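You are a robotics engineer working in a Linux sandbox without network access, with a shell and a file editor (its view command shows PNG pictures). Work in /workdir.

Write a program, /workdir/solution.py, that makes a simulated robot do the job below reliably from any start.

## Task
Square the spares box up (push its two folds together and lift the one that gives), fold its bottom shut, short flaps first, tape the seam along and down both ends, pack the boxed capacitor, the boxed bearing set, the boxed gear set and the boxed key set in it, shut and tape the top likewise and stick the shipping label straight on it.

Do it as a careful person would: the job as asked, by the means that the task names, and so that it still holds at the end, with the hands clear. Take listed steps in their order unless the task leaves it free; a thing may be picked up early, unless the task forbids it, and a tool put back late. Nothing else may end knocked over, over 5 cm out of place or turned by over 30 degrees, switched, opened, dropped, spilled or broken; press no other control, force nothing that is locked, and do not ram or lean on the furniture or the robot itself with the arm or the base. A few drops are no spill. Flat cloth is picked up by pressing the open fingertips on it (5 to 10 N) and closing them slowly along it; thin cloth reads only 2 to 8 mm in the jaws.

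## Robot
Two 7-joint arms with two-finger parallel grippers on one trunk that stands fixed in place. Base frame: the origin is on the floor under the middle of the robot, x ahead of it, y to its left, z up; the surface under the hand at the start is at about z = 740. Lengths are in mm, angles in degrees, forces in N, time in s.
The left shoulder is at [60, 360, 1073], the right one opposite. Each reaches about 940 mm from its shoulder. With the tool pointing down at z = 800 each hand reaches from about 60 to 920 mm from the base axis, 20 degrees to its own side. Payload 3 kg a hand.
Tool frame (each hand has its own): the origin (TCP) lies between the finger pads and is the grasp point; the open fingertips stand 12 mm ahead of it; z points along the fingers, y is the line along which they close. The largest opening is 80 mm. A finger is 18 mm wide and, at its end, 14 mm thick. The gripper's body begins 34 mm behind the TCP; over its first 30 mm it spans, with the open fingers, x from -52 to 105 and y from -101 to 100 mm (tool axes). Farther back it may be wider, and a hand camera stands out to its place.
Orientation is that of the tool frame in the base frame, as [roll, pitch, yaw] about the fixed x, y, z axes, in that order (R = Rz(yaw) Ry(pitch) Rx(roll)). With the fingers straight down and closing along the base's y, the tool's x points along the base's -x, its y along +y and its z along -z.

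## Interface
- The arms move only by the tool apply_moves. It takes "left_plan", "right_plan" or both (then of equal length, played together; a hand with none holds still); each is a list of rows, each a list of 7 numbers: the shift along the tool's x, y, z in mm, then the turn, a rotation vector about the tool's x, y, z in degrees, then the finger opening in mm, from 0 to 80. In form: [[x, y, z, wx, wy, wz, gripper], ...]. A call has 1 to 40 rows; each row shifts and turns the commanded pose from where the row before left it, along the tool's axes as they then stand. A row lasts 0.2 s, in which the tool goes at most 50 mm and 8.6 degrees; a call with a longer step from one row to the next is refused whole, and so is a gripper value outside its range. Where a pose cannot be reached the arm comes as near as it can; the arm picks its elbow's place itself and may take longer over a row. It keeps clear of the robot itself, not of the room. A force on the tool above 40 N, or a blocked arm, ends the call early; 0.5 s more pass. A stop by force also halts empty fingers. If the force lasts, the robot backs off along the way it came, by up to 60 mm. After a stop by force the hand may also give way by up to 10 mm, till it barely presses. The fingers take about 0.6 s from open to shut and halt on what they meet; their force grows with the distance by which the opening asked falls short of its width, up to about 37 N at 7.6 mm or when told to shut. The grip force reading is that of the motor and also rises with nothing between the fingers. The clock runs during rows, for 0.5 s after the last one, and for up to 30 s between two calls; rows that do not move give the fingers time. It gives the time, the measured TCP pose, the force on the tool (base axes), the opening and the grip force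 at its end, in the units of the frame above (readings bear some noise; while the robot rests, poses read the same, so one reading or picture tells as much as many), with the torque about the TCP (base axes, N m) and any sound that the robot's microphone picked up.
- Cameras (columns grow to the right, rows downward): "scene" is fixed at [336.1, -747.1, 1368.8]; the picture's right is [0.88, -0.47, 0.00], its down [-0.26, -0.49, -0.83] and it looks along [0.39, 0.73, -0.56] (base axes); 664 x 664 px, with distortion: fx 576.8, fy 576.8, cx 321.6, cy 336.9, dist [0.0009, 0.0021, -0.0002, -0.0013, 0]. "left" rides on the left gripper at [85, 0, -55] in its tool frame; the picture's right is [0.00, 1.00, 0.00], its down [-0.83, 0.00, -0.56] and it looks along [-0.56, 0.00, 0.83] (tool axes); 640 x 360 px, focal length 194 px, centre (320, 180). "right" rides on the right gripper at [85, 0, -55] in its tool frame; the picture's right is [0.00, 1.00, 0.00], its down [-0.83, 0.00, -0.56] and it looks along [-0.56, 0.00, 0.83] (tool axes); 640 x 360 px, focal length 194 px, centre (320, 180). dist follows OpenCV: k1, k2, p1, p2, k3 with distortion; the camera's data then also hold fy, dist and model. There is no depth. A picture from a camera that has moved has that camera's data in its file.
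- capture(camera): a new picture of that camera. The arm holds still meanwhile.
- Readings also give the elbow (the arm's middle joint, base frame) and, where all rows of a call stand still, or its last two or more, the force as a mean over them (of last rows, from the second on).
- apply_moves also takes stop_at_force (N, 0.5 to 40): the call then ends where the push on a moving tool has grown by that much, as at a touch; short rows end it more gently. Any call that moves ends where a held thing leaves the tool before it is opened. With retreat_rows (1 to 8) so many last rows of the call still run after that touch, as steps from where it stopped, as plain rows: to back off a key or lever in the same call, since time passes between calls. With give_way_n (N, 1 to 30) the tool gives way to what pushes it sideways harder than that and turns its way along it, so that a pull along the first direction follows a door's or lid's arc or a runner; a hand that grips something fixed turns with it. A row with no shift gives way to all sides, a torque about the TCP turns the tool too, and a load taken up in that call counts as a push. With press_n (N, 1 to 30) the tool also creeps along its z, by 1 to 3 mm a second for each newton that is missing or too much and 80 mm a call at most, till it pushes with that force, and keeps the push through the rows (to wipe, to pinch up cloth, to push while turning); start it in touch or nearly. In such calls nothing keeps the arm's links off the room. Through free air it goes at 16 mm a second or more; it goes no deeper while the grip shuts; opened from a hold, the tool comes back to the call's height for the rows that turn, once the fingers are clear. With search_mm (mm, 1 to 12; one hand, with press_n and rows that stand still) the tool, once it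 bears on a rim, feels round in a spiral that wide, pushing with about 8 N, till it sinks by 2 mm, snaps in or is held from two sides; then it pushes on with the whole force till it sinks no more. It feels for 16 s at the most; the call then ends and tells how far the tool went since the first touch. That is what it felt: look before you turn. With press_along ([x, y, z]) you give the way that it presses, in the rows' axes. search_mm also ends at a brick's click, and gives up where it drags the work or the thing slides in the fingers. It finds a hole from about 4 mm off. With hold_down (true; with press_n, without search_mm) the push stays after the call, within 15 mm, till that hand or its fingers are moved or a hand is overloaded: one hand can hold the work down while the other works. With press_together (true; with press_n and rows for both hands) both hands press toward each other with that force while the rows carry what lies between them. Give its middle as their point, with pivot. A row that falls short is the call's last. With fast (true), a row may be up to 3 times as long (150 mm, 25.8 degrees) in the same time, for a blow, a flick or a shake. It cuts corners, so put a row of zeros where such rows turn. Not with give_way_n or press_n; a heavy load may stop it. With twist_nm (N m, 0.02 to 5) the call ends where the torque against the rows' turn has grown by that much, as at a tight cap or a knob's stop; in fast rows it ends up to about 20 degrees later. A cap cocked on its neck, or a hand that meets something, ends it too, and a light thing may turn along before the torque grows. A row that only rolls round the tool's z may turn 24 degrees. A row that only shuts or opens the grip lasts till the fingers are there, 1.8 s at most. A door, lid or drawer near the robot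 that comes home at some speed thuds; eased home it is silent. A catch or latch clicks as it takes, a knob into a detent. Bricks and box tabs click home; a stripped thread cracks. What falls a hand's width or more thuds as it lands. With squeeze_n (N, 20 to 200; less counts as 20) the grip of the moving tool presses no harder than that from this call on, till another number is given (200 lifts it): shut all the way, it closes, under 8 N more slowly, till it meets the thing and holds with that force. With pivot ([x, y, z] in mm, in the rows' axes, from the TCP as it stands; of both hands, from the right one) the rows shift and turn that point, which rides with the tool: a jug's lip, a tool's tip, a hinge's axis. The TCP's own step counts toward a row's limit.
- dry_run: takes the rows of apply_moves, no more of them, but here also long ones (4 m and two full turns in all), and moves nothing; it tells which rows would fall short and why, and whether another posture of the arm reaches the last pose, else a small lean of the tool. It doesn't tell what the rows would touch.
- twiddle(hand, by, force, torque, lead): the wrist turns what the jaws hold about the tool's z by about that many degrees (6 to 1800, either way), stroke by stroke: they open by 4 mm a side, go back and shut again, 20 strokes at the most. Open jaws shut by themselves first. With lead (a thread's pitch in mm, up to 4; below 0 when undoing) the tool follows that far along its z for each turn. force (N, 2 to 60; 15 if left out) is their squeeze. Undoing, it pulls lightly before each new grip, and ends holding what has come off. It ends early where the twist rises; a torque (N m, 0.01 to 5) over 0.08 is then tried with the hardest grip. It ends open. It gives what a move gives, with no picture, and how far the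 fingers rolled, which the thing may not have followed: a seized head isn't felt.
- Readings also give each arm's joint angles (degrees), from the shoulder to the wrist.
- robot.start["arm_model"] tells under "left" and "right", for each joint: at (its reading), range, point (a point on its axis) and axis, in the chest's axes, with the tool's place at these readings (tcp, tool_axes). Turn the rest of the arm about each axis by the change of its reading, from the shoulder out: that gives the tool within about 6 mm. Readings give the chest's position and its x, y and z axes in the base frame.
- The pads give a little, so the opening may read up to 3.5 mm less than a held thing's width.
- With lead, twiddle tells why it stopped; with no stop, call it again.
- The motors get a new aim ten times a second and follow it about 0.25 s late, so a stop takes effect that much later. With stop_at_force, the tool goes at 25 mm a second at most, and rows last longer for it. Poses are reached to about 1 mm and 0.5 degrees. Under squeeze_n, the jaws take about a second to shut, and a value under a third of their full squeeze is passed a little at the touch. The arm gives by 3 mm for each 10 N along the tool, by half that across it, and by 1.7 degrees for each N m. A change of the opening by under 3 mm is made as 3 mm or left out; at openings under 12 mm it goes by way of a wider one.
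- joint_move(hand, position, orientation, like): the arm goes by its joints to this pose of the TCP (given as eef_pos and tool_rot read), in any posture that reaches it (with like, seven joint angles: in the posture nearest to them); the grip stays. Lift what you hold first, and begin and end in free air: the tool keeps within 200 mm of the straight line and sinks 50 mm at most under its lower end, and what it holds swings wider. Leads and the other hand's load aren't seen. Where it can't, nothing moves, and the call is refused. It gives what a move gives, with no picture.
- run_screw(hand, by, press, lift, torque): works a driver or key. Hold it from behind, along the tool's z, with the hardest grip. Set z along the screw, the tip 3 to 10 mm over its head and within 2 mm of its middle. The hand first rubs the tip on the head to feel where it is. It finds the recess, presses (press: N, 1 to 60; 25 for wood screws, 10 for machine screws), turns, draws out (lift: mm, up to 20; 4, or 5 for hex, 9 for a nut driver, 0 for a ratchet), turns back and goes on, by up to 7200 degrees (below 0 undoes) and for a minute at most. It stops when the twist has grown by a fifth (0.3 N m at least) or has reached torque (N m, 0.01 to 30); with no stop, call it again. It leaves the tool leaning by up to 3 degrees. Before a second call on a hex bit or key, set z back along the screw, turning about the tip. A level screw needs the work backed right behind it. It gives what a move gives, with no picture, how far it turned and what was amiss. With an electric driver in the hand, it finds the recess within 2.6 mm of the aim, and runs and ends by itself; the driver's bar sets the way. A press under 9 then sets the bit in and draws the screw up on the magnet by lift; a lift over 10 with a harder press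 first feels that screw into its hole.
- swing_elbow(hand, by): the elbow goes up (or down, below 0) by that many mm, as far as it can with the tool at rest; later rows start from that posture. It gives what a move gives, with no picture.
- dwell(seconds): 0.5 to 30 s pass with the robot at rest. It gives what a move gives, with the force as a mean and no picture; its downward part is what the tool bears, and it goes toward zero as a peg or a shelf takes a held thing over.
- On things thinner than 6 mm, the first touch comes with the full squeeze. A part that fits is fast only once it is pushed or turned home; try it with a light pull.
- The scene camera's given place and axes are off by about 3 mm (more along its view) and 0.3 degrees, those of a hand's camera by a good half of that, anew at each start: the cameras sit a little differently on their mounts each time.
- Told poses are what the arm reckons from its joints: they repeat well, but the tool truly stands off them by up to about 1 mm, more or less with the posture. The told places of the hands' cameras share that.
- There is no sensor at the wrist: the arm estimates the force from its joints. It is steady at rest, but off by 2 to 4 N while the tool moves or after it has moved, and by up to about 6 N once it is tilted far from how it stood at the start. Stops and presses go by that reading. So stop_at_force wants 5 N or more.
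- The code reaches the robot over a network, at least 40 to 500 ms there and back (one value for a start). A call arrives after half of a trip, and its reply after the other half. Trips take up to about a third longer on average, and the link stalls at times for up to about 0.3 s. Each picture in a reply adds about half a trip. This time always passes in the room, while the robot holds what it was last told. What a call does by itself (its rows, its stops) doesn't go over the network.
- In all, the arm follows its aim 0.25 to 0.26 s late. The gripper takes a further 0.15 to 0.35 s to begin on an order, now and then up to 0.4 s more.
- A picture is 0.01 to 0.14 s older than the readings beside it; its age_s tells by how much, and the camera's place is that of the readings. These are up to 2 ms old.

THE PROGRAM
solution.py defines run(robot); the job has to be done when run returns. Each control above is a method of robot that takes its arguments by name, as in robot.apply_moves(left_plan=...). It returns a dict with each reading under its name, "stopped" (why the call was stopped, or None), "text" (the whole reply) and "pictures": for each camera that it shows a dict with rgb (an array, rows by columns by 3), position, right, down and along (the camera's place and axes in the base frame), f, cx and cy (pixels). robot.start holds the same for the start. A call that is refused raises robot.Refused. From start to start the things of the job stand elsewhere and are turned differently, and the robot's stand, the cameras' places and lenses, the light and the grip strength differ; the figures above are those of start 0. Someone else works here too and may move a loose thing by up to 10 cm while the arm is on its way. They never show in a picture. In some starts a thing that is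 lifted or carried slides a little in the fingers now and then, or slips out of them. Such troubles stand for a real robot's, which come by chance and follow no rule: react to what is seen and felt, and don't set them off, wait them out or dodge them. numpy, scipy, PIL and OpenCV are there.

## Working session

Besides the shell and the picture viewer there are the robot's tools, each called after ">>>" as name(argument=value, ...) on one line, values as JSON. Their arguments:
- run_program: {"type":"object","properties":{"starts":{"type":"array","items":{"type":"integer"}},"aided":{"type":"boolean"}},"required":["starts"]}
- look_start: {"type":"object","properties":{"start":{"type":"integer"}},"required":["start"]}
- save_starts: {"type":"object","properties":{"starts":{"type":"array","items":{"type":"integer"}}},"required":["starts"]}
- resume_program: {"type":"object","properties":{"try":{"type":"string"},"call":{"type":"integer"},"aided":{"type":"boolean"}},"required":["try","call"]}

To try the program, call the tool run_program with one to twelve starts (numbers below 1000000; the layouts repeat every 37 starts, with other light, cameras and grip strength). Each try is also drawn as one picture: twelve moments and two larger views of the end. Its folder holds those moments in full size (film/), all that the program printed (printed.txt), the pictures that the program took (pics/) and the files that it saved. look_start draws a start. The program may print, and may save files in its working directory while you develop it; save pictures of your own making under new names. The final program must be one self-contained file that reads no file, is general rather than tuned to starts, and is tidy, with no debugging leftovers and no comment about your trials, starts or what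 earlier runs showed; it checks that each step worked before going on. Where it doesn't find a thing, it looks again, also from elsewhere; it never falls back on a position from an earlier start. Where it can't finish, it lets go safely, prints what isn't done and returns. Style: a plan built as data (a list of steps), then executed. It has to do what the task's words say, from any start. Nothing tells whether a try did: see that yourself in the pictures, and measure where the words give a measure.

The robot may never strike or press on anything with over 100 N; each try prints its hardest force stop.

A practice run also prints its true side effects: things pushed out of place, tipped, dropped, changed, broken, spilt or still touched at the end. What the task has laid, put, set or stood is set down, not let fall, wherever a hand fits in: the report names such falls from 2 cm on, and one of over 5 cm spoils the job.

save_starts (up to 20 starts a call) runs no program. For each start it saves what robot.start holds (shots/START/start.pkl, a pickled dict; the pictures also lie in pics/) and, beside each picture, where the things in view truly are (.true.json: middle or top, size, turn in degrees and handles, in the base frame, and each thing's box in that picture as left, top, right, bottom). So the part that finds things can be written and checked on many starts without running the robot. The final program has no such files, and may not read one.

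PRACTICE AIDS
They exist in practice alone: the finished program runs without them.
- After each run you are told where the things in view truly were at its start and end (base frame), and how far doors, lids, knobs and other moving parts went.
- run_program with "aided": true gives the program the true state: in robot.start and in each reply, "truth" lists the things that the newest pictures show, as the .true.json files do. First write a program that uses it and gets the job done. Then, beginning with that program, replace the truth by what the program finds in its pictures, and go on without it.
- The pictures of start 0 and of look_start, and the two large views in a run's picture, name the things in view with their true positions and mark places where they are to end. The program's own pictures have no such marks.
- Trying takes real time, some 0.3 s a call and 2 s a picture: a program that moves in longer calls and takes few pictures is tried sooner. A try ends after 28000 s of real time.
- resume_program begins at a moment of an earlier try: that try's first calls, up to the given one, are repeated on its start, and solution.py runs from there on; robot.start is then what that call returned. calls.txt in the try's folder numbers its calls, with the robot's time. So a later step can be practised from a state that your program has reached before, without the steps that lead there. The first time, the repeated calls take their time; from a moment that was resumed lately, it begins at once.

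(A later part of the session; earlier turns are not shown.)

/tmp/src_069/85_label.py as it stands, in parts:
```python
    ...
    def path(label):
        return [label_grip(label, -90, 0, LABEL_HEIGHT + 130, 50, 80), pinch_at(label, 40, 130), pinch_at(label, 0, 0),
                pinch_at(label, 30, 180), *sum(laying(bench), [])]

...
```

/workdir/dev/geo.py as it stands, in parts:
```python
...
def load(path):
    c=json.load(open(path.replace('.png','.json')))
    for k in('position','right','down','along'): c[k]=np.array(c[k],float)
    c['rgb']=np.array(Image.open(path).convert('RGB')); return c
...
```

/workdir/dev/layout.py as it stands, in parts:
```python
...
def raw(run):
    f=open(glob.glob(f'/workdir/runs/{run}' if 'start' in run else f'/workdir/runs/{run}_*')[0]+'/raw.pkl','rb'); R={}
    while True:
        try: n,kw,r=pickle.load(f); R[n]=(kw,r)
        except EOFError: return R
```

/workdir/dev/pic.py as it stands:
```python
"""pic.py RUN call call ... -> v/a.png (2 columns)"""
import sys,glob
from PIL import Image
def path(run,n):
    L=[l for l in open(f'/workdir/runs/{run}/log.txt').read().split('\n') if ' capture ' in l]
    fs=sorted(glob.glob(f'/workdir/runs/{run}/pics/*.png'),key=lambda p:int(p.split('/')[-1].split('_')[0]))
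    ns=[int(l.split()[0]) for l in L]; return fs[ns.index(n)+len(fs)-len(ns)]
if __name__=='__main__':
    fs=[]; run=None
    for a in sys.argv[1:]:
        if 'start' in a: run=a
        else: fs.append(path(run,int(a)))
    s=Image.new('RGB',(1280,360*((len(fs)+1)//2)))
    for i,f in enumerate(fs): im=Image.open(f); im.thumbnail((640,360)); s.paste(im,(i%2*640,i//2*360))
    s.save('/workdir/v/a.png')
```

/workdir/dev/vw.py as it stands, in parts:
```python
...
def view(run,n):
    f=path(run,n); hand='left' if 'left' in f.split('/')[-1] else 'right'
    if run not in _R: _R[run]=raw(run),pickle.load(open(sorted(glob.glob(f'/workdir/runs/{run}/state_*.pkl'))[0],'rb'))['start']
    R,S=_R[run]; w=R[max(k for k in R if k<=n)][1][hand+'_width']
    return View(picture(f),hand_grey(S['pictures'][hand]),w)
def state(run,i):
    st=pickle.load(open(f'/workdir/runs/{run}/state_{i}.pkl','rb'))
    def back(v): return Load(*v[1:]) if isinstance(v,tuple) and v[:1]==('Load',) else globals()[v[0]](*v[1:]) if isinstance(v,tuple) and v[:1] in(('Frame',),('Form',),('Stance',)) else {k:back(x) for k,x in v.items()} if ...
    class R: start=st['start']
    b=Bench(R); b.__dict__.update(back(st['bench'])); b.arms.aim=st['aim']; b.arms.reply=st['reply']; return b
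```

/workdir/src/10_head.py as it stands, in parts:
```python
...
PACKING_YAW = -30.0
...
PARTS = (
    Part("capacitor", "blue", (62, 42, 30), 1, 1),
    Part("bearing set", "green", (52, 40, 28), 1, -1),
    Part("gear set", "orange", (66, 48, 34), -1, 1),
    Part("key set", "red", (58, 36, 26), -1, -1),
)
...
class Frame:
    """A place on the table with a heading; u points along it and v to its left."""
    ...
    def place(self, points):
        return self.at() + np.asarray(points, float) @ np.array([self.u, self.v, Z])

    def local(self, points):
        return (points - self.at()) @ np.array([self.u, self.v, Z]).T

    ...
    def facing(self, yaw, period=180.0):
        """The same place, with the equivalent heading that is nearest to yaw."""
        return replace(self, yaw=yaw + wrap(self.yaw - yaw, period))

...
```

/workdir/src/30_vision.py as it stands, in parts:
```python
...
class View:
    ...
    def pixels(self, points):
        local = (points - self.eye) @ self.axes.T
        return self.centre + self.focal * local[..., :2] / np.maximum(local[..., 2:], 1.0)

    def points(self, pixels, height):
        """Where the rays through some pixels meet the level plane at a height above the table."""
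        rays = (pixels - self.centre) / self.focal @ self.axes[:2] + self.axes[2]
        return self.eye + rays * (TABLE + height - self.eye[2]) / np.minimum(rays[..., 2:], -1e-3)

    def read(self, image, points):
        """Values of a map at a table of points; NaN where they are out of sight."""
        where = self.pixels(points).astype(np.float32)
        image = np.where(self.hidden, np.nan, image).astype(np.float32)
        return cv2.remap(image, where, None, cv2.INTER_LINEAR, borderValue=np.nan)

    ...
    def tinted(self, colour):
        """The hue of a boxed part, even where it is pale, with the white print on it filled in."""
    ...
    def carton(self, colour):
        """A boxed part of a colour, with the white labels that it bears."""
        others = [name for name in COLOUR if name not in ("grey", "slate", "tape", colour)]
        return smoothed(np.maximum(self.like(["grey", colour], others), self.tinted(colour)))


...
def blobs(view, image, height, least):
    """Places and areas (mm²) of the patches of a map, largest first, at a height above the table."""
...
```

```bash
cd /workdir; cat dev/layout.py | head -20; cat dev/harness.py | head -90; python3 - <<'E'
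import pickle
r=pickle.load(open('/workdir/runs/075_start26/raw.pkl','rb'))
print(type(r),len(r)); 
print(r[24] if isinstance(r,list) else list(r)[:5])
E
```

```text
import sys; sys.path.insert(0,'/workdir/dev'); from vis import *
exec(''.join(open(f).read() for f in sorted(glob.glob('/workdir/src/[4-8]*.py'))))
def start(s): return pickle.load(open(f'/workdir/shots/{s}/start.pkl','rb'))
def fr(t,by=0): return Frame(*t['centre'][:2],t['yaw']+by)
def views(s):
    S=start(s); return {h:View(S['pictures'][h],hand_grey(S['pictures'][h]),80) for h in HANDS}
class _R: pass
def bench_of(s):
    L=pickle.load(open('/workdir/dev/layouts.pkl','rb'))[s]; r=_R(); r.start=start(s); b=Bench(r); b.edge=L['edge']
    b.places={k:Frame(*v) for k,v in L.items() if k!='edge'}; return b
def raw(run):
    f=open(glob.glob(f'/workdir/runs/{run}' if 'start' in run else f'/workdir/runs/{run}_*')[0]+'/raw.pkl','rb'); R={}
    while True:
        try: n,kw,r=pickle.load(f); R[n]=(kw,r)
        except EOFError: return R


# ======== DEV HARNESS
import pickle as _pk, glob as _glob, sys as _sys, json as _json
np.set_printoptions(precision=1,suppress=True,linewidth=200)
_T={}
class _Proxy:
    def __init__(s,robot,n,start):
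        s._r=robot; s.n=n; s.start=start; s.Refused=robot.Refused; s.t=0; s.log=open('log.txt','w'); s.raw=open('raw.pkl','wb')
    def __getattr__(s,name):
        f=getattr(s._r,name)
        def call(**kw):
            try: r=f(**kw)
            except s.Refused as e:
                s.log.write(f'REFUSED {name} {e}\n'); s.log.flush(); print('   refused',name,str(e)[:120]); raise
            s.n+=1; s.t=r.get('time',s.t)
            if name=='capture' and s.t!=getattr(s,'__dict__').get('tt'): _T.clear(); s.tt=s.t
            for t in r.get('truth',[]): _T[t['name'].replace('spares box ','')]=t
            who=[]; fr=_sys._getframe(1)
            while fr and len(who)<4:
                if fr.f_code.co_name not in('move','go','both','<lambda>','<dictcomp>','<listcomp>'): who.append(f'{fr.f_code.co_name}:{fr.f_lineno}')
                fr=fr.f_back
            L=f"{s.n} t{s.t} {name} {'<'.join(who[:3])}"
            if name=='capture':
                L+=' '+kw['camera']
                if 'truth' in r: _pk.dump(dict(_T),open(f'truth_{s.n}.pkl','wb'))
            elif 'left_eef_pos' in r:
                L+=''.join(f" | {h[0]} {np.array(r[h+'_eef_pos'])} F{np.array(r[h+'_ft_force'])} w{r[h+'_width']}" for h in HANDS)
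            if 'left_eef_pos' in r: _pk.dump((s.n,kw,{k:v for k,v in r.items() if k!='pictures'}),s.raw); s.raw.flush()
            ex=[l for l in r['text'].split('\n') if l and not l.startswith(('time','left_','right_','chest','left joints','right joints','hardest','stops so far'))] if name!='capture' else []
            if r.get('stopped'): L+=f" STOP {r['stopped']}"
            s.log.write(L+''.join('\n      >> '+l[:300] for l in ex)+'\n'); s.log.flush()
            return r
        return call
def _truth(bench):
    t=_T.get('spares box')
    if not t or bench.box is None: return ''
    g=lambda n:round(_T.get(n,{}).get('now',-99)); a=t['yaw']; cor=_T.get('left wall',{}).get('now',90)
    c=Frame(*t['centre'][:2],a); s=-1 if bench.stance==UPRIGHT else 1
    c=c.moved(76.75*cos(cor),0 if bench.stance==LYING else s*76.75*sin(cor)); e='top' if bench.stance==UPRIGHT else 'bottom'
    return f"e{np.array([bench.box.x-c.x,bench.box.y-c.y,wrap(bench.box.yaw-a,180)])} {np.round(astuple(bench.form)).astype(int)}/{cor} {[g(f'{w} {e} flap') for w in('left','right','front','back')]}".replace('  ',' ').replace(', ',' ')
_fit,_refine=fit,refine
def fit(*a,**k):
    r=_fit(*a,**k); _ROBOT.log.write(f'      fit {np.array(astuple(r[0]))} q{r[1]:.2f}\n'); return r
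def refine(*a,**k):
    r=_refine(*a,**k); _ROBOT.log.write(f'      fit refined {np.array(astuple(r[0]))} {r[1]} q{r[2]:.2f}\n'); return r
def run(robot):
    global _ROBOT
    first=0
    if DEV_RESUME:
        d=(_glob.glob(f'/workdir/runs/{DEV_RESUME[0]}')+_glob.glob(f'/workdir/runs/{DEV_RESUME[0]}_*'))[0]; st=_pk.load(open(f'{d}/state_{DEV_RESUME[1]}.pkl','rb')); first=DEV_RESUME[1]
        _ROBOT=_Proxy(robot,st['n'],st['start']); bench=Bench(_ROBOT); bench.arms.aim=st['aim']; bench.arms.reply=st['reply']
        def back(v): return Load(*v[1:]) if isinstance(v,tuple) and v[:1]==('Load',) else globals()[v[0]](*v[1:]) if isinstance(v,tuple) and v[:1] in(('Frame',),('Form',),('Stance',)) else Frame(*v[1:]) if isinstance(v,tuple) and v[:1]==('F',) else {k:back(x) for k,x in v.items()} if isinstance(v,dict) else v
        bench.__dict__.update(back(st['bench']))
        for k,v in st.get('sets',{}).items(): setattr(bench,k,{p for p in PARTS if p.name in v})
        if 'form' not in st['bench']: bench.stance,bench.form=BOTTOM_UP,Form(90,65)
    else:
        _ROBOT=_Proxy(robot,0,robot.start); bench=Bench(_ROBOT)
    def flat(v): return (type(v).__name__,*astuple(v)) if isinstance(v,(Frame,Form,Stance,Load)) else {k:flat(x) for k,x in v.items()} if isinstance(v,dict) else v
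    def save(i):
      with suppress(Exception): _pk.dump(dict(n=_ROBOT.n,start=dict(_ROBOT.start),aim=bench.arms.aim,reply=dict(bench.arms.reply),bench=flat({k:v for k,v in bench.__dict__.items() if k not in("arms","views","neighbours","handled","stowed")}),sets={k:[p.name for p in getattr(bench,k)] for k in("handled","stowed")}),open(f'state_{i}.pkl','wb'))
    for i,step in enumerate(PLAN):
        if i<first: continue
        save(i)
        if i>=DEV_STOP: break
        _ROBOT.log.write(f'== {i} {step.name}\n'); n0=_ROBOT.n
        ok=attempt(bench,replace(step,tries=min(step.tries,DEV_TRIES)))
        L=f'{i}@{n0} {step.name[:14]} t{_ROBOT.t:.0f} '+_truth(bench); open('steps.txt','a').write(L+'\n')
        if not ok: print('FAILED',L); return
    save(len(PLAN)); print('end',L)
<class 'tuple'> 3
[1, {'left_plan': [[4.81482486096809e-35, 4.898587196589412e-16, -4.0, 0.0, 0.0, 0.0, 80.0], [4.81482486096809e-35, 4.898587196589412e-16, -4.0, 0.0, 0.0, 0.0, 80.0], [7.595757870172347, -11.88676101289644, -22.5, 1.7541768793395544e-15, -1.530808498934204e-18, 0.025000000000000203, 80.0], [7.590570569347564, -11.890074155855991, -22.5, 1.7541768793395544e-15, -1.530808498934204e-18, 0.025000000000000203, 80.0], [7.5853818233852905, -11.893385035113258, -22.5, 1.7541768793395544e-15, -1.530808498934204e-18, 0.025000000000000203, 80.0], [7.580191633273389, -11.8966936500379, -22.5, 1.7541768793395544e-15, -1.530808498934204e-18, 0.025000000000000203, 80.0], [0.0, 0.0, 0.0, 0.0, 0.0, 0.0, 80.0]], 'right_plan': [[0.0, 3.802528311352533e-15, -31.05000000000001, 0.0, 0.0, 0.0, 80.0], [0.0, 3.802528311352533e-15, -31.05000000000001, 0.0, 0.0, 0.0, 80.0], [34.44999999999999, -10.850000000000001, -22.5, 1.754177324633719e-15, 1.0741238228747757e-31, -1.754177324633719e-15, 80.0], [34.44999999999999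, -10.850000000000003, -22.5, 1.754177324633719e-15, 1.0741238228747757e-31, -1.754177324633719e-15, 80.0], [34.44999999999999, -10.850000000000001, -22.5, 1.754177324633719e-15, 1.0741238228747757e-31, -1.754177324633719e-15, 80.0], [34.44999999999999, -10.850000000000003, -22.5, 1.754177324633719e-15, 1.0741238228747757e-31, -1.754177324633719e-15, 80.0], [0.0, 0.0, 0.0, 0.0, 0.0, 0.0, 80.0]]}, {'stopped': None, 'text': "time: 2.7\nleft_eef_pos: [469.5, 190.0, 1150.0]\nleft_tool_rot: [180.0, 0.0, -179.9]\nleft_ft_force: [-0.4, 0.5, 1.9]\nleft_wrist_torque: [-0.22, 0.09, 0.02]\nleft_width: 80.0\nleft_gripper_force: 0.0\nleft_joint angles: [9.5, -21.3, 11.4, 128.9, 4.4, 72.1, 18.9]\nleft_elbow: [18.0, 349.9, 1396.8]\nright_eef_pos: [470.3, -290.8, 1150.7]\nright_tool_rot: [180.0, 0.0, 180.0]\nright_ft_force: [0.7, 0.7, 1.1]\nright_wrist_torque: [-0.14, 0.04, 0.0]\nright_width: 80.0\nright_gripper_force: 0.0\nright_joint angles: [6.1, -25.8, 2.9, 133.1, 1.4, 72.7, 8.3]\nright_elbow: [-2.9, -363.1, 1393.2]\nleft joints allow a turn about the tool's z of: [240.0, -150.0]\nright joints allow a turn about the tool's z of: [170.0, -280.0]\nchest position: [0.1, 0.0, 1073.0]\nchest axes: [[1.0, 0.0, 0.0], [0.0, 1.0, 0.0], [0.0, 0.0, 1.0]]", 'time': 2.7, 'left_eef_pos': [469.5, 190.0, 1150.0], 'left_tool_rot': [180.0, 0.0, -179.9], 'left_ft_force': [-0.4, 0.5, 1.9], 'left_wrist_torque': [-0.22, 0.09, 0.02], 'left_width': 80.0, 'left_gripper_force': 0.0, 'left_joint angles': [9.5, -21.3, 11.4, 128.9, 4.4, 72.1, 18.9], 'left_elbow': [18.0, 349.9, 1396.8], 'right_eef_pos': [470.3, -290.8, 1150.7], 'right_tool_rot': [180.0, 0.0, 180.0], 'right_ft_force': [0.7, 0.7, 1.1], 'right_wrist_torque': [-0.14, 0.04, 0.0], 'right_width': 80.0, 'right_gripper_force': 0.0, 'right_joint angles':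 [6.1, -25.8, 2.9, 133.1, 1.4, 72.7, 8.3], 'right_elbow': [-2.9, -363.1, 1393.2], "left joints allow a turn about the tool's z of": [240.0, -150.0], "right joints allow a turn about the tool's z of": [170.0, -280.0], 'chest position': [0.1, 0.0, 1073.0], 'chest axes': [[1.0, 0.0, 0.0], [0.0, 1.0, 0.0], [0.0, 0.0, 1.0]], 'truth': [{'name': 'spares box', 'centre': [578.0, -44.0, 742.0], 'size': [220.0, 101.0, 4.0], 'yaw': -94.0, 'tilt': 0, 'foot_top_z': [740.0, 743.0]}, {'name': 'boxed capacitor', 'centre': [738.0, 187.0, 767.0], 'size': [62.0, 42.0, 30.0], 'yaw': 27.0, 'tilt': 0, 'foot_top_z': [752.0, 782.0]}, {'name': 'spares box inside', 'top': [534.0, -40.0, 818.0], 'size': [208.0, 138.0], 'yaw': -94.0}, {'name': 'boxed bearing set', 'centre': [829.0, 233.0, 766.0], 'size': [52.0, 40.0, 28.0], 'yaw': 32.0, 'tilt': 0, 'foot_top_z': [752.0, 780.0]}, {'name': 'boxed gear set', 'centre': [687.0, 279.0, 769.0], 'size': [66.0, 48.0, 34.0], 'yaw': 22.0, 'tilt': 0, 'foot_top_z': [752.0, 786.0]}, {'name': 'boxed key set', 'centre': [773.0, 334.0, 765.0], 'size': [58.0, 36.0, 26.0], 'yaw': 39.0, 'tilt': 0, 'foot_top_z': [752.0, 778.0]}, {'name': 'shipping label', 'centre': [817.0, -278.0, 815.0], 'size': [76.0, 114.0, 0.0], 'yaw': -100.0, 'tilt': 0, 'foot_top_z': [814.0, 816.0]}, {'name': 'spares box right bottom flap', 'centre': [480.0, -222.0, 744.0], 'handles': [[452.0, -196.0, 744.0]], 'moves': 'turns', 'axis': [0.07, 1.0, -0.03], 'pivot': [518.0, -225.0, 744.0], 'now': -0.0, 'shut_open': [90.0, 0.0]}, {'name': 'spares box back bottom flap', 'centre': [479.0, -187.0, 751.0], 'handles': [[447.0, -220.0, 751.0]], 'moves': 'turns', 'axis': [-0.07, -1.0, 0.0], 'pivot': [517.0, -189.0, 751.0], 'now': 0.0, 'shut_open': [90.0, 0.0]}, {'name': 'spares box right wall', 'centre': [565.0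, -228.0, 744.0], 'moves': 'turns', 'axis': [-1.0, 0.07, 0.0], 'pivot': [570.0, -153.0, 743.0], 'now': 2.0, 'shut_open': [90.0, 0.0]}, {'name': 'spares box back wall', 'centre': [567.0, -193.0, 751.0], 'moves': 'turns', 'axis': [-1.0, 0.07, 0.0], 'pivot': [559.0, -303.0, 749.0], 'now': 178.0, 'shut_open': [90.0, 0.0]}, {'name': 'spares box left bottom flap', 'centre': [496.0, -2.0, 748.0], 'handles': [[465.0, -24.0, 749.0]], 'moves': 'turns', 'axis': [-0.07, -1.0, 0.03], 'pivot': [534.0, -5.0, 748.0], 'now': 0.0, 'shut_open': [90.0, 0.0]}, {'name': 'spares box right top flap', 'centre': [650.0, -234.0, 744.0], 'handles': [[679.0, -236.0, 744.0]], 'moves': 'turns', 'axis': [-0.07, -1.0, 0.03], 'pivot': [611.0, -232.0, 744.0], 'now': -0.0, 'shut_open': [90.0, 0.0]}]}]
```

```bash
cd /workdir; cat > /tmp/a.py <<'E'
exec(open('/workdir/dev/layout.py').read())
np.set_printoptions(precision=1,suppress=True,linewidth=200)
R=raw('075_start26')
for n in (20,21,23,24,25,37,40,42):
    kw,r=R[n]; print(n,r['left_joint angles'],r['left_eef_pos'],r['left_tool_rot'],len(kw.get('left_plan',[])), kw.get('like'))
    print('    ',[l[:400] for l in r['text'].split('\n') if not l.startswith(('time','left_','right_','chest','left joints','right joints'))])
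import glob
for d in sorted(glob.glob('/workdir/runs/075_*')):
    R=raw(d.split('/')[-1]); L=[l for l in open(d+'/log.txt') if 'stand_box:1220' in l or 'stand_box:1218' in l][:2]
    print(d[-8:],[(R[int(l.split()[0])][1]['left_joint angles'],R[int(l.split()[0])][1]['left_eef_pos']) for l in L])
E
python3 /tmp/a.py
```

```text
20 [-16.7, -45.2, 65.3, 151.6, -102.2, 16.8, 62.6] [410.2, 37.8, 1059.4] [104.0, 0.0, 85.9] 0 [-15.638511624366405, -43.87525089656295, 64.4780313135051, 151.7814705328759, -102.59593739469483, 17.89752372525292, 62.17008268401787]
     []
21 [-41.0, -47.0, 101.3, 140.4, -96.9, 25.3, 76.1] [410.1, -32.2, 934.6] [103.7, 0.1, 86.0] 6 None
     []
23 [-56.6, -56.5, 113.6, 131.1, -103.4, 23.9, 89.2] [455.1, -35.1, 864.6] [104.0, 0.0, 85.9] 9 None
     []
24 [-56.4, -56.8, 113.7, 131.1, -103.5, 24.4, 89.6] [455.2, -35.3, 864.9] [103.4, 0.0, 85.7] 3 None
     []
25 [-90.0, -18.1, 133.6, 139.0, -163.4, 40.2, 94.5] [497.2, 1.4, 914.0] [109.1, -0.6, 61.0] 40 None
     ['left hand out of reach, approached as far as the arm can: row 6 (row 6: joint 5 at its end (1 is at the shoulder); short by 6.0 mm and 2.0 degrees)']
37 [32.0, -29.8, 42.0, 159.8, -74.2, 58.1, 42.6] [317.0, 53.6, 1059.9] [103.9, -0.1, 98.5] 0 [32.297898463194635, -29.721903148420854, 41.768105869147405, 159.70489872380244, -73.9583451807164, 58.382442373924135, 42.60933426144174]
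     []
40 [27.5, 24.2, 44.6, 142.7, -101.7, 88.4, 67.3] [361.8, -9.6, 888.3] [104.0, -0.1, 98.5] 9 None
     []
42 [-30.5, 50.2, 63.0, 96.0, -162.1, -32.9, 4.5] [564.3, 27.1, 1017.5] [123.0, -0.7, 6.9] 40 None
     ['left hand out of reach, approached as far as the arm can: row 20 (row 20: joint 5, 6 at its end (1 is at the shoulder); short by 5.0 mm and 2.0 degrees)']
_start26 [([-56.4, -56.8, 113.7, 131.1, -103.5, 24.4, 89.6], [455.2, -35.3, 864.9]), ([-90.0, -18.1, 133.6, 139.0, -163.4, 40.2, 94.5], [497.2, 1.4, 914.0])]
_start32 [([38.9, 32.4, 22.4, 126.1, -117.5, 75.2, 63.0], [471.4, -79.3, 862.5]), ([10.6, 31.1, 29.6, 90.5, -16.6, 62.9, -45.7], [622.8, -29.8, 994.5])]
_start37 [([28.6, 29.2, 32.6, 135.7, -121.4, 79.1, 65.3], [442.8, -44.1, 864.9]), ([7.1, 34.3, 36.2, 88.2, -21.5, 64.5, -42.3], [622.3, -44.0, 995.0])]
_start43 [([10.0, 34.4, 45.5, 137.0, -128.8, 84.1, 61.4], [474.5, -15.9, 864.6]), ([-6.5, 44.5, 55.4, 84.4, -37.7, 70.9, -36.2], [642.4, -28.9, 995.0])]
_start56 [([20.0, 23.0, 30.8, 145.1, -128.6, 75.8, 70.7], [469.6, 45.3, 864.7]), ([8.2, 25.2, 26.7, 98.3, -12.8, 59.3, -50.8], [621.8, 16.9, 995.3])]
_start59 [([37.7, 32.9, 23.6, 125.1, -118.3, 74.9, 62.0], [473.7, -86.7, 864.2]), ([15.3, 42.3, 35.0, 74.8, -24.5, 70.1, -38.6], [625.3, -103.7, 994.9])]
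_start64 [([28.5, 32.8, 31.8, 129.2, -120.8, 78.9, 62.0], [472.0, -62.0, 865.4]), ([2.1, 31.6, 38.3, 93.0, -21.6, 62.8, -43.9], [623.4, -13.0, 995.1])]
_start66 [([7.6, 32.9, 46.8, 141.2, -131.3, 84.1, 63.4], [460.9, -1.3, 861.8]), ([-11.6, 33.9, 52.1, 97.1, -29.2, 63.4, -41.1], [621.6, 14.3, 995.1])]
_start67 [([23.8, 25.4, 29.4, 139.8, -126.0, 75.3, 68.0], [476.9, 11.2, 866.5]), ([6.9, 31.0, 30.2, 90.6, -16.9, 62.9, -48.8], [644.1, 2.5, 995.7])]
_start70 [([52.1, 36.0, 13.5, 116.3, -110.6, 72.2, 59.7], [461.7, -140.2, 864.2]), ([27.5, 52.1, 28.8, 54.8, -23.0, 78.0, -38.9], [627.2, -164.3, 995.8])]
_start71 [([43.3, 33.0, 22.8, 124.9, -114.3, 76.4, 62.2], [439.8, -106.0, 862.3]), ([15.5, 38.7, 31.9, 79.4, -21.2, 67.7, -40.4], [620.6, -90.4, 995.2])]
_start73 [([26.2, 31.6, 32.7, 132.4, -122.6, 79.0, 63.7], [468.9, -45.3, 863.3]), ([4.6, 35.6, 39.9, 87.9, -24.2, 65.5, -40.8], [620.9, -44.7, 994.9])]
```

```bash
cd /workdir; python3 dev/pic.py 075_start64 210 211 222 223; cat src/30_vision.py
```

```text
# ---------------------------------------------------------------------------- seeing

def chroma(rgb):
    rgb = rgb + 4.0
    return np.log(rgb[..., [0, 2]] / rgb[..., 1:2])


def hand_grey(picture):
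    """Colour cast of a hand camera, read off the hand's body at the picture's lower edge."""
    return chroma(np.median(picture["rgb"][350:358, 200:440].reshape(-1, 3), axis=0))


class View:
    """A hand camera's picture, as maps that tell how much each pixel looks like something."""

    def __init__(self, picture, grey, opening):
        self.eye = np.array(picture["position"], float)
        self.axes = np.array([picture[key] for key in ("right", "down", "along")], float)
        self.focal, self.centre = picture["f"], np.array([picture["cx"], picture["cy"]], float)
        rgb = cv2.GaussianBlur(picture["rgb"].astype(np.float32), (0, 0), 0.6)
        self.chroma = (chroma(rgb) - grey).astype(np.float32)
        self.warmth = self.chroma[..., 0] - self.chroma[..., 1]
        self.light = np.log(rgb.mean(axis=2) + 4.0)
        rows, columns = np.indices(self.light.shape)
        off = np.abs(columns - self.centre[0]) - 0.95 * opening
        self.hidden = (rows > 340) | ((rows > 228) & (off > -10) & (off < 45 + (rows - 228)))
        self.hidden[[0, -1]] = self.hidden[:, [0, -1]] = True

    def pixels(self, points):
        local = (points - self.eye) @ self.axes.T
        return self.centre + self.focal * local[..., :2] / np.maximum(local[..., 2:], 1.0)

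    def points(self, pixels, height):
        """Where the rays through some pixels meet the level plane at a height above the table."""
        rays = (pixels - self.centre) / self.focal @ self.axes[:2] + self.axes[2]
        return self.eye + rays * (TABLE + height - self.eye[2]) / np.minimum(rays[..., 2:], -1e-3)

    def read(self, image, points):
        """Values of a map at a table of points; NaN where they are out of sight."""
        where = self.pixels(points).astype(np.float32)
        image = np.where(self.hidden, np.nan, image).astype(np.float32)
        return cv2.remap(image, where, None, cv2.INTER_LINEAR, borderValue=np.nan)

    def like(self, colours, others):
        near, far = (np.min([np.linalg.norm(self.chroma - COLOUR[name], axis=2) for name in names], axis=0)
                     for names in (colours, others))
        return ramp(far / (near + far + 1e-6), 0.25, 0.75)

    def only(self, colour):
        return self.like([colour], [name for name in COLOUR if name != colour])

    def card(self):
        return ramp(self.warmth, 0.06, 0.36) - ramp(self.warmth, 0.75, 1.0)

    def red(self):
        return self.like(["red"], ["table", "card", "tape", "orange"])

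    def gun(self):
        return self.like(["red", "tape", "orange"], ["table", "card", "grey", "slate"])

    def tinted(self, colour):
        """The hue of a boxed part, even where it is pale, with the white print on it filled in."""
        hue = unit(np.array(COLOUR[colour]))

        def strength(chroma):
            return chroma @ hue - 1.5 * np.abs(chroma @ (hue[1], -hue[0]))

        plain = max(strength(np.array(COLOUR[name])) for name in ("grey", "table", "card", "slate"))
        coloured = ramp(strength(self.chroma) - plain, 0.1, 0.3)
        return cv2.morphologyEx(coloured.astype(np.float32), cv2.MORPH_CLOSE, np.ones((7, 7)))

    def label(self):
        bright = ramp(self.light - cv2.dilate(self.light, np.ones((25, 25))), -0.9, -0.4)
        return smoothed(self.like(["grey"], ["table", "card", "slate"]) * bright)

    def carton(self, colour):
        """A boxed part of a colour, with the white labels that it bears."""
        others = [name for name in COLOUR if name not in ("grey", "slate", "tape", colour)]
        return smoothed(np.maximum(self.like(["grey", colour], others), self.tinted(colour)))


def smoothed(image):
    """A map without its narrow gaps and its thin lines."""
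    image = cv2.morphologyEx(image.astype(np.float32), cv2.MORPH_CLOSE, np.ones((3, 3)))
    return cv2.morphologyEx(image, cv2.MORPH_OPEN, np.ones((3, 3)))


def edge_points(shape, spacing):
    """Points along all edges of a shape, and the directions of these edges."""
    starts = np.vstack(shape)
    edges = np.vstack([np.roll(polygon, 1, axis=0) for polygon in shape]) - starts
    counts = np.ceil(np.linalg.norm(edges, axis=1) / spacing - 1e-6).astype(int)
    shares = np.concatenate([(np.arange(count) + 0.5) / count for count in counts])
    starts, edges = np.repeat(starts, counts, axis=0), np.repeat(edges, counts, axis=0)
    return starts + edges * shares[:, None], edges


def outline(view, shape, frame, spacing):
    """Which edge points of a shape a view sees on its outline, and the way inward from them."""
    cover = np.zeros(view.light.shape, np.uint8)
    eye, fills = frame.local(view.eye), [1] * len(shape)
    if isinstance(shape, Screened):
        fills[-1:] = [0] * int(shape.hides_from(eye))
    for polygon, fill in zip(shape, fills):
        corners = view.pixels(frame.place(polygon)).clip(-2e3, 2e3)
        cv2.fillConvexPoly(cover, np.round(corners * 16).astype(np.int32), fill, shift=4)
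    points, edges = edge_points(shape, spacing)
    rays = points - eye
    normals = unit(np.cross(edges, rays) + 1e-9)
    probe = normals * 2.0 * np.linalg.norm(rays, axis=1, keepdims=True) / view.focal
    ahead, behind = view.read(cover, frame.place([points + probe, points - probe]))
    keep = np.abs(ahead - behind) > 0.6
    return keep, normals[keep] * np.sign(ahead - behind)[keep, None]


def contrast(view, image, pairs, poses):
    """For each pose (x, y, yaw), the summed fall of a map from inner to outer points."""
    sums = []
    for chunk in np.array_split(poses, len(poses) // 4000 + 1):
        x, y, c, s = chunk[:, :1], chunk[:, 1:2], cos(chunk[:, 2:]), sin(chunk[:, 2:])
        inner, outer = (view.read(image, np.stack(np.broadcast_arrays(
            x + c * a - s * b, y + s * a + c * b, TABLE + z), axis=-1)) for a, b, z in pairs.transpose(0, 2, 1))
        sums.append(np.nansum(np.clip(inner - outer, -1, 1), axis=1))
    return np.concatenate(sums)


def fit(evidence, shape, guess, reach=(20, 20), swing=10, coarse=6.0):
    """Find a shape by its outline, within reach of a guess and turned by swing at most.

    evidence is a list of (view, map). Returns the frame and the share of the outline that fits.
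    """
    radius = max(np.hypot(*polygon[:, :2].T).max() for polygon in shape)
    pitch = coarse
    while True:
        angle = np.degrees(pitch / radius)
        ranges = [np.arange(-(span // size), span // size + 1) * size
                  for span, size in zip((*reach, swing), (pitch, pitch, angle))]
        poses = np.stack(np.meshgrid(*ranges), axis=-1).reshape(-1, 3) + (guess.x, guess.y, guess.yaw)
        total, count = np.zeros(len(poses)), 0
        for view, image in evidence:
            pixel = np.linalg.norm(guess.at() - view.eye) / view.focal
            spacing = radius / (6 if pitch == coarse else 16)
            keep, inward = outline(view, shape, guess, spacing)
            if keep.any():
                points, gap = edge_points(shape, spacing)[0][keep], inward * max(pitch, 2 * pixel)
                total += contrast(view, image, np.stack([points + gap, points - gap]), poses)
                count += keep.sum()
        if count < 8:
            return guess, 0.0
        guess, quality = Frame(*poses[total.argmax()]), total.max() / count
        if pitch < 2.5:
            return guess, quality
        reach, swing, pitch = (1.6 * pitch, 1.6 * pitch), 1.6 * angle, pitch / 2


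def edge_distance(image):
    """For each pixel of a map, how many pixels it lies inside (or, below zero, outside) its patches."""
    mask = (cv2.resize(image, None, fx=2, fy=2) > 0.5).astype(np.uint8)
    inside, outside = (cv2.distanceTransform(part, cv2.DIST_L2, 5) for part in (mask, 1 - mask))
    return cv2.resize(inside - outside - (mask - 0.5), None, fx=0.5, fy=0.5, interpolation=cv2.INTER_AREA) / 2


def refine(evidence, shape_of, frame, angles=(), spacing=9.0):
    """Settle a frame, and the angles that its shape depends on, on the edges in some maps.

    Returns both, and the share of the outline that then lies on an edge.
    """
    fields = [(view, edge_distance(image)) for view, image in evidence]
    first = values = np.array([*astuple(frame), *angles])

    def misses(values):
        points = Frame(*values[:3]).place(edge_points(shape_of(*values[3:]), spacing)[0])
        return np.concatenate([map_coordinates(field, view.pixels(points[keep]).T[::-1], order=1, mode="nearest")
                               for (view, field), keep in zip(fields, keeps)] + [(values - first) / 25])

    for _ in range(2):
        keeps = [outline(view, shape_of(*values[3:]), Frame(*values[:3]), spacing)[0] for view, _ in fields]
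        values = least_squares(misses, values, loss="cauchy", f_scale=1.5, max_nfev=15, bounds=(first - 45, first + 45),
                               diff_step=0.1 / np.maximum(np.abs(values), 1e-3)).x
    return Frame(*values[:3]), values[3:], np.mean(np.exp(-(misses(values) / 2.5) ** 2))


def match(evidence, stance, form, guess, reach, swing, coarse):
    """Place, stance, form and quality of the opened box, starting from a guess of its form and place."""
    frame, _ = fit(evidence, stance.shape(form), guess, (reach, reach), swing, coarse)
    frame, angles, quality = refine(evidence, lambda *angles: stance.shape(Form(*angles)), frame, astuple(form))
    return frame, stance, Form(*angles), quality


def table_edge(view):
    """x of the table's front edge."""
    xs, ys = np.arange(250.0, 650.0, 2.0), view.eye[1] + np.arange(-300.0, 300.0, 10.0)
    grid = np.stack(np.broadcast_arrays(xs[:, None], ys, TABLE), axis=-1)
    seen = np.nan_to_num(view.read(view.only("table"), grid)).mean(axis=1)
    return xs[np.argmax(seen > 0.5 * seen.max())]


def slot_side(views, frame):
    """Above zero if the slots between the upper flaps of the flat box lie toward -u."""
    across = np.r_[-118:-60:4, 62:120:4]
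    depth = np.zeros(2)
    for view in views:
        for i, side in enumerate((-1, 1)):
            grid = np.array([[frame.at(side * along, b, 9) for b in across] for along in range(23, 48)])
            light = view.read(view.light, grid)
            dips = np.median(light, axis=0) - light.min(axis=0)
            depth[i] += np.nansum(dips)
    return depth[0] - depth[1]


def blobs(view, image, height, least):
    """Places and areas (mm²) of the patches of a map, largest first, at a height above the table."""
    mask = ((image > 0.6) & ~view.hidden).astype(np.uint8)
    _, _, stats, centres = cv2.connectedComponentsWithStats(mask)
    found = []
    for pixels, point in zip(stats[1:, cv2.CC_STAT_AREA], view.points(centres[1:], height)):
        area = pixels * ((point - view.eye) @ view.axes[2] / view.focal) ** 2
        if area > least and pixels > 8:
            found.append((area, point))
    return [point for _, point in sorted(found, key=lambda blob: -blob[0])]
```

View /workdir/v/a.png

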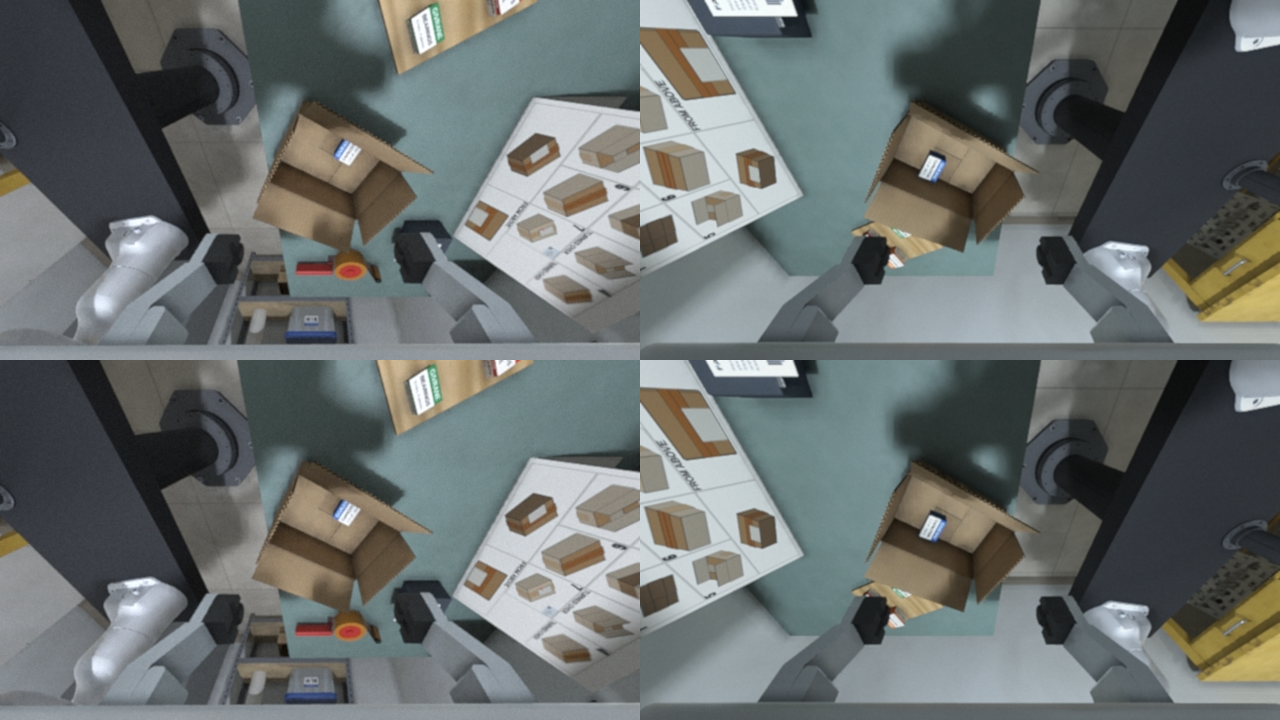

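```bash
cd /workdir; cat dev/vw.py; cat > /tmp/b.py <<'E'
exec(open('/workdir/dev/vw.py').read())
np.set_printoptions(precision=2,suppress=True,linewidth=200)
run='075_start64'
box=Frame(594,-61,-30)
for n in (210,211):
    v=view(run,n); t=v.tinted('blue')
    print(n,[(b,box.local(v.points(v.pixels(b),np.array([[30],[105]])))) for b in blobs(v,t,30,10)])
    p=v.pixels(np.array([632,-37,776.])).astype(int); print(p)
    print((t[p[1]-12:p[1]+12,p[0]-14:p[0]+14]*9.9).astype(int))
E
python3 /tmp/b.py
```

```text
"""view(run, call) -> View, using the sources"""
import sys,glob,json,pickle; sys.path.insert(0,'/workdir/dev')
import numpy as np
from PIL import Image
from layout import raw,start,truth
from pic import path
exec(''.join(open(f).read() for f in sorted(glob.glob('/workdir/src/*.py'))))
def picture(f):
    j=json.load(open(f[:-4]+'.json')); j['rgb']=np.array(Image.open(f).convert('RGB')); return j
_R={}
def view(run,n):
    f=path(run,n); hand='left' if 'left' in f.split('/')[-1] else 'right'
    if run not in _R: _R[run]=raw(run),pickle.load(open(sorted(glob.glob(f'/workdir/runs/{run}/state_*.pkl'))[0],'rb'))['start']
    R,S=_R[run]; w=R[max(k for k in R if k<=n)][1][hand+'_width']
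    return View(picture(f),hand_grey(S['pictures'][hand]),w)
def state(run,i):
    st=pickle.load(open(f'/workdir/runs/{run}/state_{i}.pkl','rb'))
    def back(v): return Load(*v[1:]) if isinstance(v,tuple) and v[:1]==('Load',) else globals()[v[0]](*v[1:]) if isinstance(v,tuple) and v[:1] in(('Frame',),('Form',),('Stance',)) else {k:back(x) for k,x in v.items()} if isinstance(v,dict) else v
    class R: start=st['start']
    b=Bench(R); b.__dict__.update(back(st['bench'])); b.arms.aim=st['aim']; b.arms.reply=st['reply']; return b
210 []
[350 150]
[[0 0 0 0 0 0 0 0 0 0 0 0 0 0 0 0 0 0 0 0 0 0 0 0 0 0 0 0]
 [0 0 0 0 0 0 0 0 0 0 0 0 0 0 0 0 0 0 0 0 0 0 0 0 0 0 0 0]
 [0 0 0 0 0 0 0 0 0 0 0 0 0 0 0 0 0 0 0 0 0 0 0 0 0 0 0 0]
 [0 0 0 0 0 0 0 0 0 0 0 0 0 0 0 0 0 0 0 0 0 0 0 0 0 0 0 0]
 [0 0 0 0 0 0 3 3 0 0 0 0 0 0 0 0 0 0 0 0 0 0 0 0 0 0 0 0]
 [0 0 0 0 0 4 4 2 0 0 0 0 0 0 0 0 0 0 0 0 0 0 0 0 0 0 0 0]
 [0 0 0 0 1 5 4 0 0 0 0 0 0 0 0 0 0 0 0 0 0 0 0 0 0 0 0 0]
 [0 0 0 0 4 4 3 0 0 0 0 0 0 0 0 0 0 0 0 0 0 0 0 0 0 0 0 0]
 [0 0 0 2 3 1 0 0 0 0 0 0 0 0 0 0 0 0 0 0 0 0 0 0 0 0 0 0]
 [0 0 1 3 0 0 0 0 0 0 0 0 0 0 0 0 0 0 0 0 0 0 0 0 0 0 0 0]
 [0 0 5 3 0 0 0 0 0 0 0 0 0 0 0 0 0 0 0 0 0 0 0 0 0 0 0 0]
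 [0 3 5 2 0 0 0 0 0 0 0 0 0 0 0 0 0 0 0 0 0 0 0 0 0 0 0 0]
 [1 6 3 0 0 0 0 0 0 0 0 0 0 0 0 0 0 0 0 0 0 0 0 0 0 0 0 0]
 [6 5 2 0 0 0 0 0 0 0 0 0 0 0 0 0 0 0 0 0 0 0 0 0 0 0 0 0]
 [5 4 1 0 0 0 0 0 0 0 0 0 0 0 0 0 0 0 0 0 0 0 0 0 0 0 0 0]
 [4 2 1 0 0 0 0 0 0 0 0 0 0 0 0 0 0 0 0 0 0 0 0 0 0 0 0 0]
 [3 1 0 0 0 0 0 0 0 0 0 0 0 0 0 0 0 0 0 0 0 0 0 0 0 0 0 0]
 [2 0 0 0 0 0 0 0 0 0 0 0 0 0 0 0 0 0 0 0 0 0 0 0 0 0 0 0]
 [0 0 0 0 0 0 0 0 0 0 0 0 0 0 0 0 0 0 0 0 0 0 0 0 0 0 0 0]
 [0 0 0 0 0 0 0 0 0 0 0 0 0 0 0 0 0 0 0 0 0 0 0 0 0 0 0 0]
 [0 0 0 0 0 0 0 0 0 0 0 0 0 0 0 0 0 0 0 0 0 0 0 0 0 0 0 0]
 [0 0 0 0 0 0 0 0 0 0 0 0 0 0 0 0 0 0 0 0 0 0 0 0 0 0 0 0]
 [0 0 0 0 0 0 0 0 0 0 0 0 0 0 0 0 0 0 0 0 0 0 0 0 0 0 0 0]
 [0 0 0 0 0 0 0 0 0 0 0 0 0 0 0 0 0 0 0 0 0 0 0 0 0 0 0 0]]
211 []
[291 168]
[[0 0 0 0 0 0 0 0 0 0 0 0 0 0 0 0 0 0 0 0 0 1 3 1 0 0 0 0]
 [0 0 0 0 0 0 0 0 0 0 0 0 0 0 0 0 0 0 0 0 0 0 0 0 2 2 0 0]
 [0 0 0 0 0 0 0 0 0 0 0 0 0 0 0 0 0 0 0 0 0 0 0 0 0 8 7 0]
 [0 0 0 0 0 0 0 0 0 0 0 0 0 0 0 0 0 0 0 0 0 0 0 0 0 8 9 0]
 [0 0 0 0 0 0 0 0 0 0 0 0 0 0 0 0 0 0 0 0 0 0 0 0 0 7 9 5]
 [0 0 0 0 0 0 0 0 0 0 0 0 0 0 0 0 0 0 0 0 0 0 0 0 0 5 9 5]
 [0 0 0 0 0 0 0 0 0 0 0 0 0 0 0 0 0 0 0 0 0 0 0 0 0 1 3 2]
 [0 0 0 0 0 0 0 0 0 0 0 0 0 0 0 0 0 0 0 0 0 0 0 0 0 0 0 0]
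 [0 0 0 0 0 0 0 0 0 0 0 0 0 0 0 0 0 0 0 0 0 0 0 0 0 0 0 0]
 [0 0 0 0 0 0 0 0 0 0 0 0 0 0 0 0 0 0 0 0 0 0 0 0 0 0 0 0]
 [0 0 0 0 0 0 0 0 0 0 0 0 0 0 0 0 0 0 0 0 0 0 0 0 0 0 0 0]
 [0 0 0 0 0 0 0 0 0 0 0 0 0 0 0 0 0 0 0 0 0 0 0 0 0 0 0 0]
 [0 0 0 0 0 0 0 0 0 0 0 0 0 0 0 0 0 0 0 0 0 0 0 0 0 0 0 0]
 [0 0 0 0 0 0 0 0 0 0 0 0 0 0 0 0 0 0 0 0 0 0 0 0 0 0 0 0]
 [0 0 0 0 0 0 0 0 0 0 0 0 0 0 0 0 0 0 0 0 0 0 0 0 0 0 0 0]
 [0 0 0 0 0 0 0 0 0 0 0 0 0 0 0 0 0 0 0 0 0 0 0 0 0 0 0 0]
 [0 0 0 0 0 0 0 0 0 0 0 0 0 0 0 0 0 0 0 0 0 0 0 0 0 0 0 0]
 [0 0 0 0 0 0 0 0 0 0 0 0 0 0 0 0 0 0 0 0 0 0 0 0 0 0 0 0]
 [0 0 0 0 0 0 0 0 0 0 0 0 0 0 0 0 0 0 0 0 0 0 0 0 0 0 0 0]
 [0 0 0 0 0 0 0 0 0 0 0 0 0 0 0 0 0 0 0 0 0 0 0 0 0 0 0 0]
 [0 0 0 0 0 0 0 0 0 0 0 0 0 0 0 0 0 0 0 0 0 0 0 0 0 0 0 0]
 [0 0 0 0 0 0 0 0 0 0 0 0 0 0 0 0 0 0 0 0 0 0 0 0 0 0 0 0]
 [0 0 0 0 0 0 0 0 0 0 0 0 0 0 0 0 0 0 1 1 0 0 0 0 0 0 0 0]
 [0 0 0 0 0 0 0 0 0 0 0 0 0 0 0 3 6 4 2 1 0 0 0 0 0 0 0 0]]
```

```bash
cd /workdir; cat > /tmp/b.py <<'E'
exec(open('/workdir/dev/vw.py').read())
np.set_printoptions(precision=2,suppress=True,linewidth=200)
import os,re
for d in sorted(glob.glob('/workdir/runs/075_*')+glob.glob('/workdir/runs/067_*')):
    run=d.split('/')[-1]; out=[]
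    for i in range(12,17):
        if not os.path.exists(f'{d}/state_{i}.pkl'): continue
        try: b=state(run,i)
        except Exception as e: print(run,e); break
        n=pickle.load(open(f'{d}/state_{i}.pkl','rb'))['n']
        try: vs=[view(run,n-1),view(run,n)]
        except ValueError: continue
        box=b.box.facing(PACKING_YAW); row=[]
        for p in PARTS:
            grid=box.place([[(p.along*a,p.across*c,30) for a in range(10,106,4)] for c in range(8,72,4)])
            cov=np.nanmax([v.read(v.carton(p.colour),grid) for v in vs],axis=0)
            row.append(int(100*np.nanmean(cov)))
        out.append(row)
    print(run,out)
E
python3 /tmp/b.py
```

```text
067_start0 [[0, 1, 7, 2], [39, 2, 4, 1], [38, 35, 3, 1], [39, 35, 3, 2], [39, 35, 3, 41]]
067_start11 [[2, 0, 12, 0], [39, 0, 10, 0], [39, 32, 9, 0], [41, 30, 52, 1], [40, 31, 52, 40]]
067_start12 [[0, 1, 3, 2], [41, 1, 1, 2], [42, 39, 1, 2], [42, 37, 48, 3], [43, 41, 46, 40]]
067_start13 [[0, 0, 14, 1], [37, 0, 11, 1], [38, 33, 10, 1], [39, 32, 50, 1], [39, 33, 49, 44]]
067_start19 [[0, 0, 4, 1]]
067_start20 [[0, 0, 7, 2], [38, 0, 6, 1], [39, 34, 6, 2], [40, 34, 52, 2], [40, 38, 51, 40]]
067_start22 [[0, 0, 8, 0], [38, 0, 6, 0], [39, 34, 6, 1], [40, 33, 49, 0], [40, 34, 50, 43]]
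067_start23 [[7, 9, 14, 12], [45, 10, 13, 12], [46, 40, 14, 13], [46, 39, 52, 13], [45, 39, 51, 47]]
067_start24 [[0, 0, 11, 1], [38, 0, 9, 1], [39, 31, 7, 1], [39, 30, 55, 1], [38, 31, 54, 41]]
067_start25 [[0, 0, 3, 1], [36, 1, 2, 1], [36, 35, 2, 1], [36, 35, 48, 1], [35, 34, 47, 41]]
067_start3 [[0, 1, 11, 3], [39, 1, 9, 2], [40, 34, 10, 2], [42, 31, 51, 3], [42, 37, 51, 39]]
067_start9 [[0, 0, 7, 1], [33, 0, 5, 1], [32, 36, 5, 1], [35, 35, 50, 1], [35, 37, 48, 45]]
075_start26 []
075_start32 [[1, 0, 13, 0], [40, 0, 11, 0], [40, 32, 11, 0], [40, 31, 50, 1], [38, 32, 50, 40]]
075_start37 [[0, 1, 3, 1], [39, 1, 2, 1], [39, 33, 1, 1], [39, 33, 44, 1], [39, 36, 42, 43]]
075_start43 [[1, 0, 13, 0], [37, 0, 12, 0], [38, 34, 9, 0], [39, 33, 50, 0], [39, 37, 50, 43]]
075_start56 []
075_start59 [[0, 0, 9, 0], [36, 0, 7, 0], [37, 29, 6, 0], [40, 29, 47, 0], [39, 33, 46, 38]]
075_start64 [[0, 0, 5, 0]]
075_start66 [[1, 1, 16, 4], [49, 2, 12, 4], [50, 37, 11, 4], [50, 36, 56, 4], [50, 38, 55, 44]]
075_start67 [[0, 0, 11, 1], [41, 1, 11, 1], [41, 33, 9, 1], [42, 33, 65, 2], [42, 34, 62, 40]]
075_start70 [[1, 0, 9, 0], [39, 0, 7, 0], [39, 31, 6, 0], [39, 30, 56, 0], [40, 32, 55, 41]]
075_start71 [[1, 0, 15, 1], [41, 0, 15, 1], [41, 32, 15, 1], [42, 31, 57, 1], [42, 31, 57, 39]]
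075_start73 [[0, 1, 3, 2], [33, 0, 2, 2], [33, 33, 1, 2], [36, 33, 45, 2], [35, 36, 45, 45]]
```

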